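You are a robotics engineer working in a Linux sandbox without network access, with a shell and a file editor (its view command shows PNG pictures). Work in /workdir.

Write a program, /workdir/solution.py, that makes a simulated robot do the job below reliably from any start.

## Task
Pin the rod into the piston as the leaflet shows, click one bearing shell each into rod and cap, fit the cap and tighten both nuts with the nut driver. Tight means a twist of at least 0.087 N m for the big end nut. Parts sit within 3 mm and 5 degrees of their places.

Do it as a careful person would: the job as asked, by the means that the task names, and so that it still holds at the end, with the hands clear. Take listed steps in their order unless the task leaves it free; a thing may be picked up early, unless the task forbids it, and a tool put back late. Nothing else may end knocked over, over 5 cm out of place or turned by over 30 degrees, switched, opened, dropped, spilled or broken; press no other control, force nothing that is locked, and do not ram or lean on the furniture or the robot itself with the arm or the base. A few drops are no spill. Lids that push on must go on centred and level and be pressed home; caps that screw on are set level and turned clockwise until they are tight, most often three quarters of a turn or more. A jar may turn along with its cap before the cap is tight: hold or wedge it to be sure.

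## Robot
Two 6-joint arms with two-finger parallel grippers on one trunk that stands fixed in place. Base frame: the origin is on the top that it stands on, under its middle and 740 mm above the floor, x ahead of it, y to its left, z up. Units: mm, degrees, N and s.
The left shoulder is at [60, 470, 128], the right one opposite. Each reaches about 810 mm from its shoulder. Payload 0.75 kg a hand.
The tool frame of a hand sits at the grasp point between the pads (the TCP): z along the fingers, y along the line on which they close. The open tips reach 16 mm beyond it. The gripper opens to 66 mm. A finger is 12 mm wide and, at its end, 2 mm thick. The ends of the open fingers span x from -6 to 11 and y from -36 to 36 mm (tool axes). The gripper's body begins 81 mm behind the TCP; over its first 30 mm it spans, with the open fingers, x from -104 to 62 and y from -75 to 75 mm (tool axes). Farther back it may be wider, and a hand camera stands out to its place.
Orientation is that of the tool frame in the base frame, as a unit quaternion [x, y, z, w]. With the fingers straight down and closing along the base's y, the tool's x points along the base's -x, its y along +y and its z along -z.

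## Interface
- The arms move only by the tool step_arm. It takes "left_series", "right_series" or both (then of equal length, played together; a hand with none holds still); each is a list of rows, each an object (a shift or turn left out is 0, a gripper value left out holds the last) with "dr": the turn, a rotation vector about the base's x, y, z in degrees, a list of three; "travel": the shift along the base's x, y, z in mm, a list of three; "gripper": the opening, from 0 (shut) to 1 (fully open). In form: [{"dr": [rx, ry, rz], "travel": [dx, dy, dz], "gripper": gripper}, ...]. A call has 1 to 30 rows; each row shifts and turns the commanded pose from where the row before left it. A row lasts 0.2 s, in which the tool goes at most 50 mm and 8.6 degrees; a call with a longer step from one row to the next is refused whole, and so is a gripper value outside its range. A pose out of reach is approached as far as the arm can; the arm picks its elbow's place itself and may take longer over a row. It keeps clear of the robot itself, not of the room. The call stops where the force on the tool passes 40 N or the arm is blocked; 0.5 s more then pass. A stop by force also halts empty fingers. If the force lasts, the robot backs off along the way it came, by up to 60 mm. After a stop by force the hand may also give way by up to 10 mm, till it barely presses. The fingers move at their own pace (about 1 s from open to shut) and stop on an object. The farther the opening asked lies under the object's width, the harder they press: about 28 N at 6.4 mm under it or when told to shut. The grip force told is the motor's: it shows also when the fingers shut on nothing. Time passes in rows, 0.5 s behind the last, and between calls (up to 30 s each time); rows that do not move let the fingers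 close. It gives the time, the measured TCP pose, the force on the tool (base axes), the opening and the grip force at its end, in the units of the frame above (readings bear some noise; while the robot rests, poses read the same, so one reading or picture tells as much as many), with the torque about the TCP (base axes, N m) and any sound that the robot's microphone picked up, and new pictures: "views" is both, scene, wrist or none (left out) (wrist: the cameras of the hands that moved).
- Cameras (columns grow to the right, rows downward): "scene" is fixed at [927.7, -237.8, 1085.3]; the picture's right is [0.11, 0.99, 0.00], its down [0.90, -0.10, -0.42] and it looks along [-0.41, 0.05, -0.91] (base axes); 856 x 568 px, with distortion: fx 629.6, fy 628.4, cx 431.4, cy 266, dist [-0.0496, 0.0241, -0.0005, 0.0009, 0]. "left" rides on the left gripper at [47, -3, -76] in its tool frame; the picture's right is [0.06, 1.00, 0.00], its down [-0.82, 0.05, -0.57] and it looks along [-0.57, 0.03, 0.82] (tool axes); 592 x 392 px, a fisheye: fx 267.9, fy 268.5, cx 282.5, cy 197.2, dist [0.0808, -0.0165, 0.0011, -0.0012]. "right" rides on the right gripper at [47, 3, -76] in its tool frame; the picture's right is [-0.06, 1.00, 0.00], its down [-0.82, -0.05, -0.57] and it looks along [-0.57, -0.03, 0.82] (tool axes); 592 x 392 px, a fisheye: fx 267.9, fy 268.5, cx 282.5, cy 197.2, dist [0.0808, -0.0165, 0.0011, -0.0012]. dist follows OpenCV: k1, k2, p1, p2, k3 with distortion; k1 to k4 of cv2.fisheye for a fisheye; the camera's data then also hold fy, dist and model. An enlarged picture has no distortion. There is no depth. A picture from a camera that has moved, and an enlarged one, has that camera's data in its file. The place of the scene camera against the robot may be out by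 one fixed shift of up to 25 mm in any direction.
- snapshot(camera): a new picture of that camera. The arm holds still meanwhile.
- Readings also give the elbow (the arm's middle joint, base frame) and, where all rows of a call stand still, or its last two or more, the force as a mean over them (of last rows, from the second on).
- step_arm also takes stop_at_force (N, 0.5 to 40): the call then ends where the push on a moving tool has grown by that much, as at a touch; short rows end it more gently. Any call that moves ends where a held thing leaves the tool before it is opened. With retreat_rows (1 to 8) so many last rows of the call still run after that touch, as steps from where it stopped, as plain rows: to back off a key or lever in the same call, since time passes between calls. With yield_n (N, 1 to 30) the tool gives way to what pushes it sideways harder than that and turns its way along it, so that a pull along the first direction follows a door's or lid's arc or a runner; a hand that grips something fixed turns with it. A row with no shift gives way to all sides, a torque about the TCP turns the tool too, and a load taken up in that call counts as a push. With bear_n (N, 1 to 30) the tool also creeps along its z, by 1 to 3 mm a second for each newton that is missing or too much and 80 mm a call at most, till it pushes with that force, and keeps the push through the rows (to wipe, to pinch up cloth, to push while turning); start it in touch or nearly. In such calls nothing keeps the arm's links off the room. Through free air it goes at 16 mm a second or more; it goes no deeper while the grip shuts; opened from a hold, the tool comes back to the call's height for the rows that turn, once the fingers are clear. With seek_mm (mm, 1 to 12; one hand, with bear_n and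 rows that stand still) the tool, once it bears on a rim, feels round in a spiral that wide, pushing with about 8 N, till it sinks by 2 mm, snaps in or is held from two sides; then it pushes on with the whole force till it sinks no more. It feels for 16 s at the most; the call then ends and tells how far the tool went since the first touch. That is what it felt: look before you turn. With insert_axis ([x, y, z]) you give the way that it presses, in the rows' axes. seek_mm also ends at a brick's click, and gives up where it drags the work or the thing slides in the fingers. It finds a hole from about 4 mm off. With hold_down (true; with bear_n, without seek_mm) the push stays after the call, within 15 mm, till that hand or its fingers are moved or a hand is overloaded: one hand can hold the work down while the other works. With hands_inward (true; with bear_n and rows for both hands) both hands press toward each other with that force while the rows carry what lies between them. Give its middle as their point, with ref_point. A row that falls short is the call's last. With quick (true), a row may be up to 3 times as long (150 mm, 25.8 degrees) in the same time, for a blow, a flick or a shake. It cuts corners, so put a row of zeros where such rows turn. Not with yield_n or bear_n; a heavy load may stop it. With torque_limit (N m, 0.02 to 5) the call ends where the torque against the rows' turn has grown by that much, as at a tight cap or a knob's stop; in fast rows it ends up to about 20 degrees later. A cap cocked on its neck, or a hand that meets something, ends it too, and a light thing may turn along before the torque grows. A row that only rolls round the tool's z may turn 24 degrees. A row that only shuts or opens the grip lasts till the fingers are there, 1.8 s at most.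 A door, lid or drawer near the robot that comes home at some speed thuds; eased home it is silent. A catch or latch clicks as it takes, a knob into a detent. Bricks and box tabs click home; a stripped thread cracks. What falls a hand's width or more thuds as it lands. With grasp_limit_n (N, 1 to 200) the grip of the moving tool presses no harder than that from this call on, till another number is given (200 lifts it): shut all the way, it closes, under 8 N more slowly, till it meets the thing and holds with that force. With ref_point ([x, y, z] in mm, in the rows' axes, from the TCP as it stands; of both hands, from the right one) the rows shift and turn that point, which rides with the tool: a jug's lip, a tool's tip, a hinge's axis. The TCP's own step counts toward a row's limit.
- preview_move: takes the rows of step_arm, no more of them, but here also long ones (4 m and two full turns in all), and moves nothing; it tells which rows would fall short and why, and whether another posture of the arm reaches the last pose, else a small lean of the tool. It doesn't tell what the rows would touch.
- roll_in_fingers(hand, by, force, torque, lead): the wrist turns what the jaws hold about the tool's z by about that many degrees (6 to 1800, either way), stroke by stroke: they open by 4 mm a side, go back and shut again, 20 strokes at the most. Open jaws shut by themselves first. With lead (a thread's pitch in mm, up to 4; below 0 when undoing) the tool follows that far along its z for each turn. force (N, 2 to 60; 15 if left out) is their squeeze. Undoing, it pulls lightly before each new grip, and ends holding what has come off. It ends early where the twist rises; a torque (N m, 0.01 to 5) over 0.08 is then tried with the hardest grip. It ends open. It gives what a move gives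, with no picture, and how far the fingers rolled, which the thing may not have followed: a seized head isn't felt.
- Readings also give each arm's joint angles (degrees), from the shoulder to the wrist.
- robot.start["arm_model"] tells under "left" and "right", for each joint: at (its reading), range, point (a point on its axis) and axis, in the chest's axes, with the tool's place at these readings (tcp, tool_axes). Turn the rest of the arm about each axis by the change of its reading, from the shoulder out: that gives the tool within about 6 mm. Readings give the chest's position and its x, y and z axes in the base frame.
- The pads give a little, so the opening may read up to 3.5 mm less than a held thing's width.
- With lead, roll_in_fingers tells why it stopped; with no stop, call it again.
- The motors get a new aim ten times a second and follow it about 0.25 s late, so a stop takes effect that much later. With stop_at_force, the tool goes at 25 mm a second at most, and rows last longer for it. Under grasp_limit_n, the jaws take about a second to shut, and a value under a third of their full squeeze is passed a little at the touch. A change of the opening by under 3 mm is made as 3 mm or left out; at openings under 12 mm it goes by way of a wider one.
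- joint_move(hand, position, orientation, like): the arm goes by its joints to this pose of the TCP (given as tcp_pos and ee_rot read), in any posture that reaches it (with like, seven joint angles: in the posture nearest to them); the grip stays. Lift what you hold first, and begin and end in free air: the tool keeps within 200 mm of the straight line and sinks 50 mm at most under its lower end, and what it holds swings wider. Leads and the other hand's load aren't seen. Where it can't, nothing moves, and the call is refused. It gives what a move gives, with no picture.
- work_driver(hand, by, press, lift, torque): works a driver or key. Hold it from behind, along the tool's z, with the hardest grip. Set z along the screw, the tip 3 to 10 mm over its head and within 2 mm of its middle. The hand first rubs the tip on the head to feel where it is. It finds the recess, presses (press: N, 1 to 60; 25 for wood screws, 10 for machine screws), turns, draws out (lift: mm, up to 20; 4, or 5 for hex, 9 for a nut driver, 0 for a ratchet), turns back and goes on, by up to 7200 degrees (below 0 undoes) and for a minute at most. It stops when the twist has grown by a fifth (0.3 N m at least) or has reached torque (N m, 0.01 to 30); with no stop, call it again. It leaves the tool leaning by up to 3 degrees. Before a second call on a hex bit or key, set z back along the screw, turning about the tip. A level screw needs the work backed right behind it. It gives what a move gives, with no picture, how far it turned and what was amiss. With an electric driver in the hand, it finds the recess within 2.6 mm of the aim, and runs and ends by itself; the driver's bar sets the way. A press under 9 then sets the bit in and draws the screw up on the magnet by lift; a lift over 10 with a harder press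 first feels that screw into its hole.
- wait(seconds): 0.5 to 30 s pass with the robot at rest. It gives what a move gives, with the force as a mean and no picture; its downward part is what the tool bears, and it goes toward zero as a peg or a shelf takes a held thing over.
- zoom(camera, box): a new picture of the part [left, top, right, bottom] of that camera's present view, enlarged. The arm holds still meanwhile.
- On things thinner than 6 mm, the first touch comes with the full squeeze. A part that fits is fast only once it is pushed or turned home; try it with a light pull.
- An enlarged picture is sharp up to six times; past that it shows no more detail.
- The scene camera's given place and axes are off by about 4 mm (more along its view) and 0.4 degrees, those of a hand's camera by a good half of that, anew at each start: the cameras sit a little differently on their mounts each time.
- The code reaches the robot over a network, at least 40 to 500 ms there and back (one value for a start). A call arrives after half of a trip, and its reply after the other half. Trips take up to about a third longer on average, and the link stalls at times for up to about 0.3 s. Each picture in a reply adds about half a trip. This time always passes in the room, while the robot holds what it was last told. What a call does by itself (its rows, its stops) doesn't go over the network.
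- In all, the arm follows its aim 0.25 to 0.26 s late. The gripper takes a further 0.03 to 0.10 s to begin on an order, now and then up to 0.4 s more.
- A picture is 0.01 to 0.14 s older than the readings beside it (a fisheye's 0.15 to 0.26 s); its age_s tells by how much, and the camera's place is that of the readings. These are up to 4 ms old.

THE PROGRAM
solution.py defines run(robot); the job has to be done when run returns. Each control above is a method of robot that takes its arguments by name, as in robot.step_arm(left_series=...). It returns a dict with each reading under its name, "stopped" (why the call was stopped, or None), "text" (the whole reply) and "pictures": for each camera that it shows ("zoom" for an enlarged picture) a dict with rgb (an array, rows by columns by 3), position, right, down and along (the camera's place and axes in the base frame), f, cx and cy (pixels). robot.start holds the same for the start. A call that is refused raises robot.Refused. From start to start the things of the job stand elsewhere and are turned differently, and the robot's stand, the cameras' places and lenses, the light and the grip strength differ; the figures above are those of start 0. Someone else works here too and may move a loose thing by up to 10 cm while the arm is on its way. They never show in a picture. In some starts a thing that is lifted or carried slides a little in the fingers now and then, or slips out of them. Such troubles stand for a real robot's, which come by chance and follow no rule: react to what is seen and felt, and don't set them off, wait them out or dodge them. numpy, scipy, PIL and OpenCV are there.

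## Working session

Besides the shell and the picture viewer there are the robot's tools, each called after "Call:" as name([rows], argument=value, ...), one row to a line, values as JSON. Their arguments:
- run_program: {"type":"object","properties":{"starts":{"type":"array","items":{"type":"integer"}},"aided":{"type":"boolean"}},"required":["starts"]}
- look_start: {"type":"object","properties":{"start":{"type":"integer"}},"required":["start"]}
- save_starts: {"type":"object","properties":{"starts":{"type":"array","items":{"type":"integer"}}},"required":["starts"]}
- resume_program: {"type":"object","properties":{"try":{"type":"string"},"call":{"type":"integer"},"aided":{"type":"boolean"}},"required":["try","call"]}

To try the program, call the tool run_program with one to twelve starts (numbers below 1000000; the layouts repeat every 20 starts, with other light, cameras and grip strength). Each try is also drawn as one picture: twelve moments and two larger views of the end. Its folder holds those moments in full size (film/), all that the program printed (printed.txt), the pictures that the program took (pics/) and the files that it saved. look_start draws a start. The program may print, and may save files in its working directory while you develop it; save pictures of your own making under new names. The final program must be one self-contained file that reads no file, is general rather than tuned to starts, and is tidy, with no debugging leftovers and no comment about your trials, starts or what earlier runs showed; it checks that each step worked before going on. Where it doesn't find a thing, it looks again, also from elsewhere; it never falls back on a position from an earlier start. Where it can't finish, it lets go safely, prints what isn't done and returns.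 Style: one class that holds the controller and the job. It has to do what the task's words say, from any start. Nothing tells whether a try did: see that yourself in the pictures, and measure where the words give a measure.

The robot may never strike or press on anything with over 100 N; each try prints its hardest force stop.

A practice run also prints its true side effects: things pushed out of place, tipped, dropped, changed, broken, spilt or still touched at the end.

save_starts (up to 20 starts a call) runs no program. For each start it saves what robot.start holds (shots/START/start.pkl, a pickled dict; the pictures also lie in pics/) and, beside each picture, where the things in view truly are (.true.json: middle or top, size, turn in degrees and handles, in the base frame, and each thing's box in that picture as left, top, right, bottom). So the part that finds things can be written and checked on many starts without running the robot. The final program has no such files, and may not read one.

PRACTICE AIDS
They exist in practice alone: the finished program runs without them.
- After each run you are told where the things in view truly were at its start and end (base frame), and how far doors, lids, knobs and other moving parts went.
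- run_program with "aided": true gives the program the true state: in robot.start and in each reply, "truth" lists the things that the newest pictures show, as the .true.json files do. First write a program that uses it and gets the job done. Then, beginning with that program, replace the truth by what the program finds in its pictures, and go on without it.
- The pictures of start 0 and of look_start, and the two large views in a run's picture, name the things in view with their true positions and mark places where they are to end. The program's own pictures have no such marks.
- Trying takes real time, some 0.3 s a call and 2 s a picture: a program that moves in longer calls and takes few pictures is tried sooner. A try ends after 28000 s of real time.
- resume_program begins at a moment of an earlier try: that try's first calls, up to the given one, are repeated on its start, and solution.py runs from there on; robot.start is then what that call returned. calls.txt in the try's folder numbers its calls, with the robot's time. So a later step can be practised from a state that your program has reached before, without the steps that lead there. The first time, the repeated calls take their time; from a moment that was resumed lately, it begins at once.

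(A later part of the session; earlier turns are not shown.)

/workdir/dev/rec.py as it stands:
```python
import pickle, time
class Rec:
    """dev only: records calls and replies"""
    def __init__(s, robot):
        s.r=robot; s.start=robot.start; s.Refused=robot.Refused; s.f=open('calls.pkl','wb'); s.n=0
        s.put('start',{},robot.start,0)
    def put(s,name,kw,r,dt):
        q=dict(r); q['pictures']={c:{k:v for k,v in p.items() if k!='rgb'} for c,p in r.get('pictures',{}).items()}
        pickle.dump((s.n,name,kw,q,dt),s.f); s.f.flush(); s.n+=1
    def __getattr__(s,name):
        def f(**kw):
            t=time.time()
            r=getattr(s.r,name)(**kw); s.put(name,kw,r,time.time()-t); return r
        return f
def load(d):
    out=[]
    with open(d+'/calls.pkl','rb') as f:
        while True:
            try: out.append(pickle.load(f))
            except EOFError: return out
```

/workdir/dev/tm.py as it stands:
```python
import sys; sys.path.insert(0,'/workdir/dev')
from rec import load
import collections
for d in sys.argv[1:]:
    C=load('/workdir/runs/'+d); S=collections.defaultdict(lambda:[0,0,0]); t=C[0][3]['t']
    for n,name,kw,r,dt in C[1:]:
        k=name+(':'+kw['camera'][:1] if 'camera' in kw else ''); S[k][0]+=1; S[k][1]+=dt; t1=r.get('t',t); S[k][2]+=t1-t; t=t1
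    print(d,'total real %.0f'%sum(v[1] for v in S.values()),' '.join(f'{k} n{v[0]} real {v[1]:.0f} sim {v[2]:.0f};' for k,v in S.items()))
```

Call:
resume_program(try="049_start0", call=431)

```text
start 0: the program ran to its end; ended at 848 s after 62 calls; force stops 0; side effects: pr driver is still touched; picture: runs/053_start0/film.png
truly, at the start (base frame, mm): forged piston rod middle [485.0, -130.0, 100.0], turned 90.0 degrees; wrist pin middle [615.0, -120.0, 35.0], turned 90.0 degrees; big end cap middle [485.0, 190.0, 34.0], turned 90.0 degrees; bearing shell middle [615.0, -240.0, 35.0], turned 90.0 degrees; bearing shell middle [515.0, -240.0, 35.0], turned 90.0 degrees; big end nut middle [395.0, 108.0, 20.0], turned 117.0 degrees; big end nut middle [457.0, 264.0, 20.0], turned -54.0 degrees; mailer leaflet middle [233.0, -860.0, 173.0], turned 90.0 degrees; piston leaflet middle [243.0, -34.0, 133.0], turned 90.0 degrees; stubby nut driver middle [575.0, 310.0, 64.0], turned 90.0 degrees; piston parts board middle [535.0, 30.0, 81.0], turned 90.0 degrees; slipper piston middle [555.0, 30.0, 41.0], turned 90.0 degrees; cylinder head leaflet middle [27.0, -860.0, 173.0], turned 90.0 degrees
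truly, at the end (base frame, mm): forged piston rod middle [556.0, 30.0, 113.0], turned 90.0 degrees; wrist pin middle [556.0, 30.0, 46.0], turned 90.0 degrees; big end cap middle [556.0, 29.0, 180.0], turned 90.0 degrees; bearing shell middle [556.0, 29.0, 177.0], turned 90.0 degrees; bearing shell middle [556.0, 30.0, 154.0], turned 90.0 degrees; big end nut middle [556.0, 61.0, 194.0], turned 120.0 degrees; stubby nut driver middle [557.0, 60.0, 258.0], turned 172.0 degrees; slipper piston middle [556.0, 30.0, 41.0], turned -90.0 degrees; piston parts board middle [535.0, 30.0, 81.0], turned 90.0 degrees; piston leaflet middle [243.0, -34.0, 133.0], turned 90.0 degrees
checkpoint nut1 call 473 t 813
checkpoint driver call 493 t 846
```

```bash
cd /workdir; grep -v '\]       ' runs/053_start0/log.txt | cut -c1-150; python dev/tm.py 053_start0
```

```text
[433 t685] travel left tilt 48 head -9 x [-0.67  0.09 -0.74] at [ -6.  34. 229.] 0.0s
[434 t685] look left ok cap:0.88/312 nut 1:0.92/117 board:0.97/91 rod:0.79/99 0.1s
[437 t687] look left scene ok cap:0.92/674 nut 1:0.91/190 board:0.87/861 rod:0.90/395 0.2s
[438 t690] settle left 0.32 in 1
[439 t691] advance nut 1 to [  1.08  32.71 193.71] short 0.8 off [-0.04 -0.13  0.82  0.    0.16  0.02]
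[441 t691] look left scene ok cap:0.93/652 nut 1:0.95/196 board:0.88/869 rod:0.89/349 0.2s
[441 t691] nut offset [ 0.07 -0.04 -1.05 -0.49 -0.03 -0.  ]
[443 t697] look left ok cap:0.84/238 nut 1:0.99/135 board:0.86/645 rod:0.86/124 0.1s
[445 t700] fingers left 18 -> 18.2 force 0.1
[446 t701] arc left [ 0.79  0.21 -0.57] 105.0
[447 t706] travel left tilt 55 head 14 x [-0.56 -0.15 -0.82] at [-26.  26. 229.] 0.2s
[448 t706] look left ok cap:0.92/250 nut 1:1.00/146 board:0.89/127 rod:0.86/54 0.1s
[451 t710] look left ok cap:0.92/234 nut 1:0.99/141 board:0.87/115 rod:0.88/57 0.1s
[451 t710] nut [-0.07 31.05 29.76  0.01 -0.08  9.61] 1984.4104388468527 [  0.72   1.24 165.22]
[452 t716]    back [ 0.63  1.3  -0.06]
[453 t721]    back [ 0.15  0.3  -0.37]
[454 t727]    back [ 1.04 -0.28  1.19]
[455 t733]    back [1.51 1.06 0.22]
[456 t738]    back [0.24 0.29 0.91]
[457 t738] look left FAIL cap:0.90/226 nut 1:0.45/60 board:0.86/106 rod:0.16/9 0.5s
[457 t738] look left FAIL cap:0.89/224 nut 1:0.44/63 board:0.87/107 rod:0.25/15 0.8s
[457 t738] nut [  -0.07   31.05   28.3     0.11    0.   -155.39] 1459.410969486907 [  0.72   1.24 165.22]
[458 t746]    back [1.06 0.96 0.62]
[459 t751]    back [ 1.43  1.38 -0.17]
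[460 t757]    back [ 0.77 -0.31 -0.21]
[461 t763]    back [-0.21  0.42  0.49]
[462 t768]    back [0.7  0.82 1.17]
[463 t768] look left ok cap:0.74/181 nut 1:0.71/99 board:0.89/107 rod:0.23/12 0.9s
[463 t768] nut [-0.05 31.14 26.6  -0.04 -0.07 59.31] 846.8703236538487 [  2.64   0.72 165.01]
[464 t775]    back [ 0.99  1.28 -0.31]
[465 t781]    back [0.72 1.61 0.08]
[466 t786]    back [ 0.66 -0.94 -0.84]
[467 t792]    back [1.15 0.8  1.1 ]
[468 t798]    back [2.05 1.04 0.01]
[469 t798] look left FAIL cap:0.68/158 nut 1:0.59/85 board:0.92/108 rod:0.29/14 0.4s
[469 t798] look left FAIL cap:0.93/216 nut 1:0.53/73 board:0.90/106 rod:0.28/13 0.7s
[469 t798] nut [  -0.05   31.14   25.14    0.07   -0.05 -105.69] 321.8708111901618 [  2.64   0.72 165.01]
[470 t805]    back [ 0.13  0.45 -0.16]
[471 t811]    back [1.   0.11 0.35]
[472 t811] look left ok cap:0.91/201 nut 1:0.64/86 board:0.91/107 rod:0.28/13 0.9s
[472 t811] nut [-0.02 31.19 24.3  -0.04 -0.08 48.67] 18.13860814611047 [  2.85  -0.96 164.84]
[473 t813] checkpoint nut1
[473 t813] choose driver [('ldl', 3.6), ('rdr', 22924.9)] 32 32 tilt 65 head -75 x [-0.11  0.41 -0.91] at [ 19. 285.  81.] 0.1s
[475 t822] travel left tilt 65 head -75 x [-0.11  0.41 -0.9 ] at [  7. 319.  95.] 0.3s
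[476 t822] look left ok driver:0.76/96 board:0.94/565 0.1s
[478 t824] look left ok driver:0.75/98 board:0.91/523 0.5s
[483 t831] settle left 0.72 in 5
[484 t832] fingers left 0 -> 30.0 force 28.1
[489 t837] look left ok driver:0.84/178 board:0.92/507 0.1s
[489 t837] arc 40.0 84.99999999999999 78.66682748991974
[491 t846] travel left tilt 67 head 4 x [-0.39 -0.02 -0.92] at [ -3.  30. 274.] 0.2s
[493 t846] look left scene FAIL cap:0.94/402 nut 1:0.27/35 driver:0.66/223 board:0.91/663 1.0s
[493 t846] look left scene FAIL cap:0.94/407 nut 1:0.29/34 driver:0.70/242 board:0.91/665 1.4s
[493 t846] checkpoint driver
053_start0 total real 315 joint_move n19 real 37 sim 30; step_arm n26 real 247 sim 134; zoom:l n14 real 25 sim 0; zoom:s n3 real 6 sim 0;
```

```bash
cd /workdir; wc -l src/*.py dev/*.py; ls runs | tail -5
```

```text
   267 src/a_geometry.py
   198 src/b_models.py
   186 src/c_fit.py
   222 src/d_arm.py
   553 src/e_job.py
   206 src/f_steps.py
   254 src/g_leaflet.py
    17 dev/an1.py
    17 dev/an10.py
    19 dev/an11.py
     9 dev/an12.py
    23 dev/an2.py
     8 dev/an3.py
    15 dev/an4.py
    27 dev/an5.py
    17 dev/an6.py
    14 dev/an7.py
    16 dev/an8.py
     6 dev/an9.py
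    59 dev/ba.py
    23 dev/ba1.py
    10 dev/ba2.py
     6 dev/calls.py
  1886 dev/core.py
    33 dev/dial.py
     9 dev/dial2.py
    35 dev/dial3.py
    74 dev/dv.py
    10 dev/ed.py
    72 dev/fing.py
   268 dev/geo.py
    35 dev/kin.py
     8 dev/m1.py
     9 dev/m2.py
     9 dev/mv.py
    40 dev/off.py
    17 dev/plot.py
    53 dev/pmodel.py
    20 dev/rec.py
    23 dev/s1.py
     7 dev/st1.py
     9 dev/st2.py
    37 dev/study.py
     8 dev/t1.py
    17 dev/t_arm.py
    13 dev/t_ctl.py
    21 dev/t_ctl2.py
    20 dev/t_ctl3.py
    16 dev/t_ctl4.py
    12 dev/t_ctl5.py
    21 dev/t_err.py
    31 dev/t_err2.py
    13 dev/t_fing.py
    11 dev/t_mount.py
    18 dev/t_noise.py
    26 dev/t_scene.py
    20 dev/t_set.py
     9 dev/t_set2.py
     6 dev/t_set3.py
     4 dev/t_set4.py
     8 dev/t_zoom.py
     8 dev/tm.py
    39 dev/tools.py
    27 dev/tri0.py
    37 dev/tri1.py
    38 dev/tri2.py
    18 dev/x1.py
    21 dev/x2.py
    17 dev/x3.py
    30 dev/x4.py
    25 dev/x5.py
    25 dev/x6.py
    37 dev/x7.py
    13 dev/x8.py
    31 dev/x_collect.py
    18 dev/x_creep.py
  5484 total
049_start0
050_start0
051_start0
052_start0
053_start0
```

```bash
cd /workdir; cat src/g_leaflet.py
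```

```text
    # ------------------------------------------------------------ the steps of the leaflet

    def turn_piston(self):
        """Turns the piston round in its fixture, so that the open end of its bore faces the robot."""
        wall = grips(4.2, 13, [(-16.8, -28.3, 63.6)], (44, 46, 48, 50), [-29], turns=spin(2, [0, 180]), mirror=True)
        seat, way = spin(2, 180), [20 * Z, 56 * Z - 54 * X]
        side, _ = self.fetch("piston", [wall], way, [seat], way, [wall], upright=pose(-BOARD_TOP * Z))
        self.travel(side, self.tool_for("piston", pose(way[1]) @ seat))
        self.look([side], ["piston"])
        self.glide(side, self.tool_for("piston", pose(24 * Z) @ seat))
        for _ in range(4):
            self.look([side, "scene"], ["piston"])
            self.bring("piston", pose(16.5 * Z) @ seat, -Z, [(0, 20, 15), (0, -20, 15)], 0.5)
            if all(self.advance("piston", pose(height * Z) @ seat, -Z) < 2.5 for height in (11, 5, -1)):
                break
            self.advance("piston", pose(22 * Z) @ seat, Z)
            self.loosened("piston")
        self.let_go(side, "piston", spread((0.6, 0.6, 0.2), (0.2, 0.2, 2)), seat)
        self.look([side, "scene"], ["piston"])

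    def rod_seat(self):
        """Where the rod belongs: its small end at the piston's bore and its big end between the fixture's posts."""
        bore = apply(self.where("piston"), PIN_HEIGHT * Z)
        up = unit((PIN_HEIGHT + ROD_LENGTH) * Z - bore)
        across = unit(np.cross(up, 2 * X - self.where("piston")[:3, 0]))
        return frame(bore + ROD_LENGTH * up, np.cross(across, up), across, up)

    def rod_offset(self):
        """How far the rod's small end lies from the middle of the piston's bore, in the piston's axes."""
        return apply(inv(self.where("piston")) @ self.where("rod"), -ROD_LENGTH * Z) - PIN_HEIGHT * Z

    def set_rod(self):
        """Stands the rod in the piston, its small end between the bosses."""
        boxes = self.models["rod"].boxes
        shank = grips(21.5, 30, [(0, 0, z) for z in (-56, -63, -70)], range(45, 86, 5), (0, 180), avoid=boxes)
        ring = grips(20, 32, [(0, 0, -33)], range(0, 61, 5), (90, -90), depth=4, avoid=boxes)
        turns, small_end = spin(2, [0, 180]), [(0, 8, -133), (0, -8, -133)]
        side, k = self.fetch("rod", [shank], [42 * Z], self.rod_seat() @ turns, [42 * Z], [ring])

        def above(height):
            return pose(height * Z) @ self.rod_seat() @ turns[k]

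        self.travel(side, self.tool_for("rod", above(44)))
        for _ in range(4):
            self.look([side, "scene"], ["rod", "piston"])
            self.bring("rod", above(35), -Z, small_end)
            if all(self.advance("rod", above(height), -Z) < 2.5 for height in (27, 19, 12, 5)):
                break
            self.advance("rod", above(40), Z)
            self.loosened("rod")
        for _ in range(4):
            self.look([side], ["rod", "piston"])
            self.bring("rod", above(2), -Z, small_end, 0.4)
            self.advance("rod", above(-1.5), -Z)
            self.bear(side)
            self.look([side], ["rod", "piston"])
            self.log("rod offset", self.rod_offset())
            if abs(self.rod_offset()[1]) < 0.6:
                break
            self.advance("rod", above(5), Z)
        self.let_go(side, "rod", spread(0.5, 0.4))
        self.look([side, "scene"], ["rod", "piston"])
        self.log("rod offset", self.rod_offset(), twist_of(self.where("rod")))

    def insert_pin(self):
        """Slides the pin through the near boss and the rod."""
        end = grips(18, 25, [(23.5, 0, 0)], range(20, 56, 5), [180], 4, turns=spin(0, range(0, 360, 30)))
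        middle = grips(18, 25, [(x, 0, 0) for x in (0, 2, 4)], range(5, 36, 5), [0], 4, turns=spin(0, range(-10, 26, 5)))
        rolls, before = pose(PIN_HEIGHT * Z) @ spin(0, range(0, 360, 5)), [-46 * X, 10 * Z - 52 * X]
        side, k = self.fetch("pin", [end], [25 * Z], self.where("piston") @ pose(15 * X) @ rolls, before, [middle], 90)

        def out_by(distance):
            return self.where("piston") @ pose(distance * X) @ rolls[k]

        self.travel(side, self.tool_for("pin", pose(before[1]) @ out_by(15)))
        for _ in range(5):
            self.look([side, "scene"], ["pin", "piston", "rod"])
            self.move(side, self.tool_for("pin", out_by(62)))
            self.look([side], ["pin", "piston"])
            self.bring("pin", out_by(58.5), X, [-28 * X])
            if self.feed("pin", [out_by(d) for d in (56, 53.5, 50)], X, (0, 1, 3)):
                if self.feed("pin", [out_by(d) for d in (45, 41, 37, 33, 27, 21, 15)], X, (1, 3, 5, 7)):
                    break
            self.glide(side, self.tool_for("pin", out_by(64)), 6)
            self.loosened("pin")
        self.let_go(side, "pin", spread(0.5, 0.2), out_by(apply(inv(out_by(0)), self.where("pin")[:3, 3])[0]))
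        return side

    def push_pin(self, side):
        """Pushes the pin home with the shut fingertips."""
        tips = pokes((27, 0, PIN_HEIGHT - 1), -X, range(34, 56, 4), range(160, 201, 10))
        self.put("pin", inv(self.where("piston")) @ self.where("pin"), spread((1, 0.1, 0.1), 0.1), "piston")
        T = tips.poses[self.grip_costs(side, "piston", tips, [self.where("piston")], [-24 * X])[0].argmin()]
        self.fingers(side, 0)
        self.travel(side, self.where("piston") @ pose(24 * X) @ T)
        self.look([side], ["pin", "piston"])
        out = self.things["pin"].pose[0, 3]
        self.settle(side, self.where("piston") @ pose((out + 2) * X) @ T, X, 0.8)
        self.shove(side, self.where("piston") @ T, X, 3, 11)
        self.bear(side)
        self.move(side, self.where("piston") @ pose(14 * X) @ T)
        self.put("pin", pose((1, 0, PIN_HEIGHT)), spread((2, 0.1, 0.1), 0.1), "piston")
        self.unsettle("piston", spread((0.5, 0.5, 0.05), (0.1, 0.1, 1)))
        self.look([side], ["pin", "piston"])
        self.log("pin", twist_of(self.things["pin"].pose))

    def lay_shell(self, name, host):
        """Lays a bearing shell into the bore of the rod or the cap."""
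        turns = spin(2, [0, 180])
        kinds = [grips(20.4, 30, [(0, -21.1, 0.2)], range(0, 76, 5), [90], turns=turns),
                 grips(47, 53, [(x, 0, 0.5) for x in (-4, -8)], range(10, 61, 5), [0], turns=turns)]
        side, k = self.fetch(name, kinds, [25 * Z], self.where(host) @ pose(6 * Z) @ turns, [36 * Z], kinds[:1], 60)

        def above(height):
            return self.where(host) @ pose(height * Z) @ turns[k]

        self.travel(side, self.tool_for(name, above(42)))
        self.look([side, "scene"], [name, host])
        self.glide(side, self.tool_for(name, above(20)))
        self.look([side], [name, host])
        self.bring(name, above(12), -Z, [(0, 20, -10), (0, -20, -10)])
        self.advance(name, above(6), -Z)
        self.log("shell before", twist_of(inv(above(0)) @ self.where(name)))
        self.let_go(side, name, spread(1, 1), above(0))
        self.put(name, turns[k], spread((1, 0.2, 0.5), (4, 1, 1)), host)
        self.look([side, "scene"], [name, host])
        self.log("shell after", twist_of(inv(turns[k]) @ self.things[name].pose))
        return side

    def click_shell(self, name):
        """Presses a shell down into its bore till it clicks; tells whether it did."""
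        host = self.things[name].parent
        side, T = self.point_at(host, (0, 0, -SHELL_BORE), range(15, 61, 5))
        self.look([side], [host])
        self.settle(side, pose(3 * Z) @ self.where(host) @ T, -Z, 0.8)
        for force in (0, 8, 14, 19, 24, 29):
            reply = self.move(side, pose(-1 * Z) @ self.where(host) @ T, -force * Z)
            if reply.get("heard") or reply["stopped"]:
                break
        self.bear(side)
        self.move(side, pose(20 * Z) @ self.where(host) @ T)
        self.unsettle(name, spread(0.5, 1))
        self.look([side, "scene"], [name, host])
        self.log("shell", twist_of(self.things[name].pose))
        return "snap" in reply.get("heard", "")

    def fit_cap(self):
        """Turns the cap over and lowers it over the studs."""
        turns, holes = spin(2, [0, 180]), [(0, STUD_Y, 0), (0, -STUD_Y, 0)]
        boss = grips(20, 30, [(0, -28.5, -12)], range(0, 141, 5), [90], turns=turns, avoid=self.models["cap"].boxes)
        seats = spin(0, 180) @ turns
        side, k = self.fetch("cap", [boss], [30 * Z], self.where("rod") @ pose(5 * Z) @ seats, [35 * Z], [boss], 180)

        def above(height):
            return self.where("rod") @ pose(height * Z) @ seats[k]

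        def heights():
            return apply(inv(self.where("rod")) @ self.where("cap"), holes)[:, 2]

        self.travel(side, self.tool_for("cap", above(STUD_TOP + 18)))
        for _ in range(5):
            self.look([side, "scene"], ["cap", "rod"])
            self.move(side, self.tool_for("cap", above(STUD_TOP + 8)))
            self.look([side], ["cap", "rod"])
            self.bring("cap", above(STUD_TOP + 2), -Z, holes, 0.45)
            self.advance("cap", above(STUD_TOP - 5), -Z)
            self.loosened("cap")
            self.look([side], ["cap", "rod"])
            self.log("heights", heights())
            if heights().max() < STUD_TOP - 2.5:
                break
            self.advance("cap", above(STUD_TOP + 8), Z)
            self.loosened("cap")
        for height in (20, 14, 8, 1):
            self.advance("cap", above(height), -Z)
        self.let_go(side, "cap", spread(0.5, 0.4), above(0))
        self.put("cap", seats[k], spread((0.3, 0.3, 2), (1, 0.5, 0.5)), "rod")
        self.look([side, "scene"], ["cap", "rod"])
        self.log("heights", heights(), twist_of(self.where("rod")))

    def stud(self, end, height=0):
        """The frame on the stud at the rod's end 1 or -1, so far above the split face."""
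        return self.where("rod") @ pose((0, end * STUD_Y, height))

    def look_at_stud(self, cameras, end, names):
        self.unsettle("rod", spread((0.5, 0.6, 0.03), (0.25, 0.2, 0.5)))
        box = box_points(np.array([(-20, 20, -22, 22, -5, 46)]), 99)
        return self.look(cameras, [*names, "cap"], apply(self.stud(end) @ pose(-8 * end * Y), box), marks=("board", "rod"))

    def start_nut(self, name, end):
        """Sets a nut on a stud and gives it its first part of a turn."""
        turns = spin(2, range(0, 360, 60))
        flats = grips(10, 18, [(0, 0, 7)], (44, 46, 48), [90], 2, turns, rolls=[0])
        relay = grips(10, 18, [(0, 0, 7)], range(0, 46, 5), [90], 2, turns)
        places = self.stud(end, STUD_TOP) @ spin(2, range(0, 60, 10))
        side, _ = self.fetch(name, [flats], [20 * Z], places, [15 * Z], [relay], upright=np.eye(4))
        self.set_nut(side, name, end)

    def set_nut(self, side, name, end):
        _, T, angle = self.widest_arc([side], self.stud(end, STUD_TOP), [inv(self.things[name].pose)], 18, ["rod"])
        yaw = spin(2, turn_of(T @ self.things[name].pose)[2] - 0.15 * angle)

        def above(height):
            return self.stud(end, STUD_TOP + height) @ yaw

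        self.travel(side, self.tool_for(name, above(14)))
        self.look_at_stud([side], end, [name])
        for _ in range(5):
            self.move(side, self.tool_for(name, above(6)))
            self.look_at_stud([side, "scene"], end, [name])
            self.bring(name, above(2.5), -Z, [(0, 0, 0)], 0.45)
            self.advance(name, above(-2), -Z)
            self.loosened(name)
            self.look_at_stud([side, "scene"], end, [name])
            offset = twist_of(inv(above(0)) @ self.where(name))
            self.log("nut offset", offset)
            if offset[2] < -0.3 and norm(offset[:2]) < 1.5:
                break
        T = inv(self.stud(end)) @ self.tool_for(name, above(-1.5))
        self.play(side, self.commands(side, self.orbit(side, self.stud(end), T, 0.8 * angle, 4.5)))
        self.look_at_stud([side], end, [name])
        T = inv(self.where("rod")) @ self.where(name)
        self.let_go(side, name, spread(1, 1))
        self.put(name, pose((0, end * STUD_Y, T[2, 3]), turn_of(T) * Z), spread((0.1, 0.1, 0.2), (0.2, 0.2, 3)), "rod")

    def nut_gap(self, name):
        return self.things[name].pose[2, 3] - CAP_BOSS

    def run_down(self, name, end):
        """Spins a nut down its stud with the fingers, till it almost touches the cap."""
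        tools = hand_poses((0, 0, 8.5), (45, 50, 55, 60), 0, 0, 2)
        side, T, angle = self.widest_arc(SIDES, self.stud(end, CAP_BOSS + 2), tools, 19, ["rod"])
        self.log("arc", side, T[:3, 2], angle)

        def centre():
            return self.stud(end, self.things[name].pose[2, 3])

        self.park(OTHER[side])
        self.travel(side, backed(centre() @ T, 25), gap=19)
        self.look_at_stud([side], end, [name])
        self.glide(side, centre() @ T)
        for _ in range(15):
            self.look_at_stud([side], end, [name])
            left = (self.nut_gap(name) - 0.25) / PITCH * 360
            self.log("nut", twist_of(self.things[name].pose), left, self.where("rod")[:3, 3])
            if left < 25:
                break
            for _ in range(int(np.clip(0.85 * left / angle, 1, 5))):
                self.stroke(side, centre(), T, min(angle, left), 8, 19)
                self.things[name].pose = self.things[name].pose @ screwed(min(angle, left))
                self.log("   back", self.miss(side, centre() @ T, PAD))
                self.unsettle(name, spread((0, 0, 0.04), (0, 0, 5)))
        self.move(side, backed(centre() @ T, 30))
```

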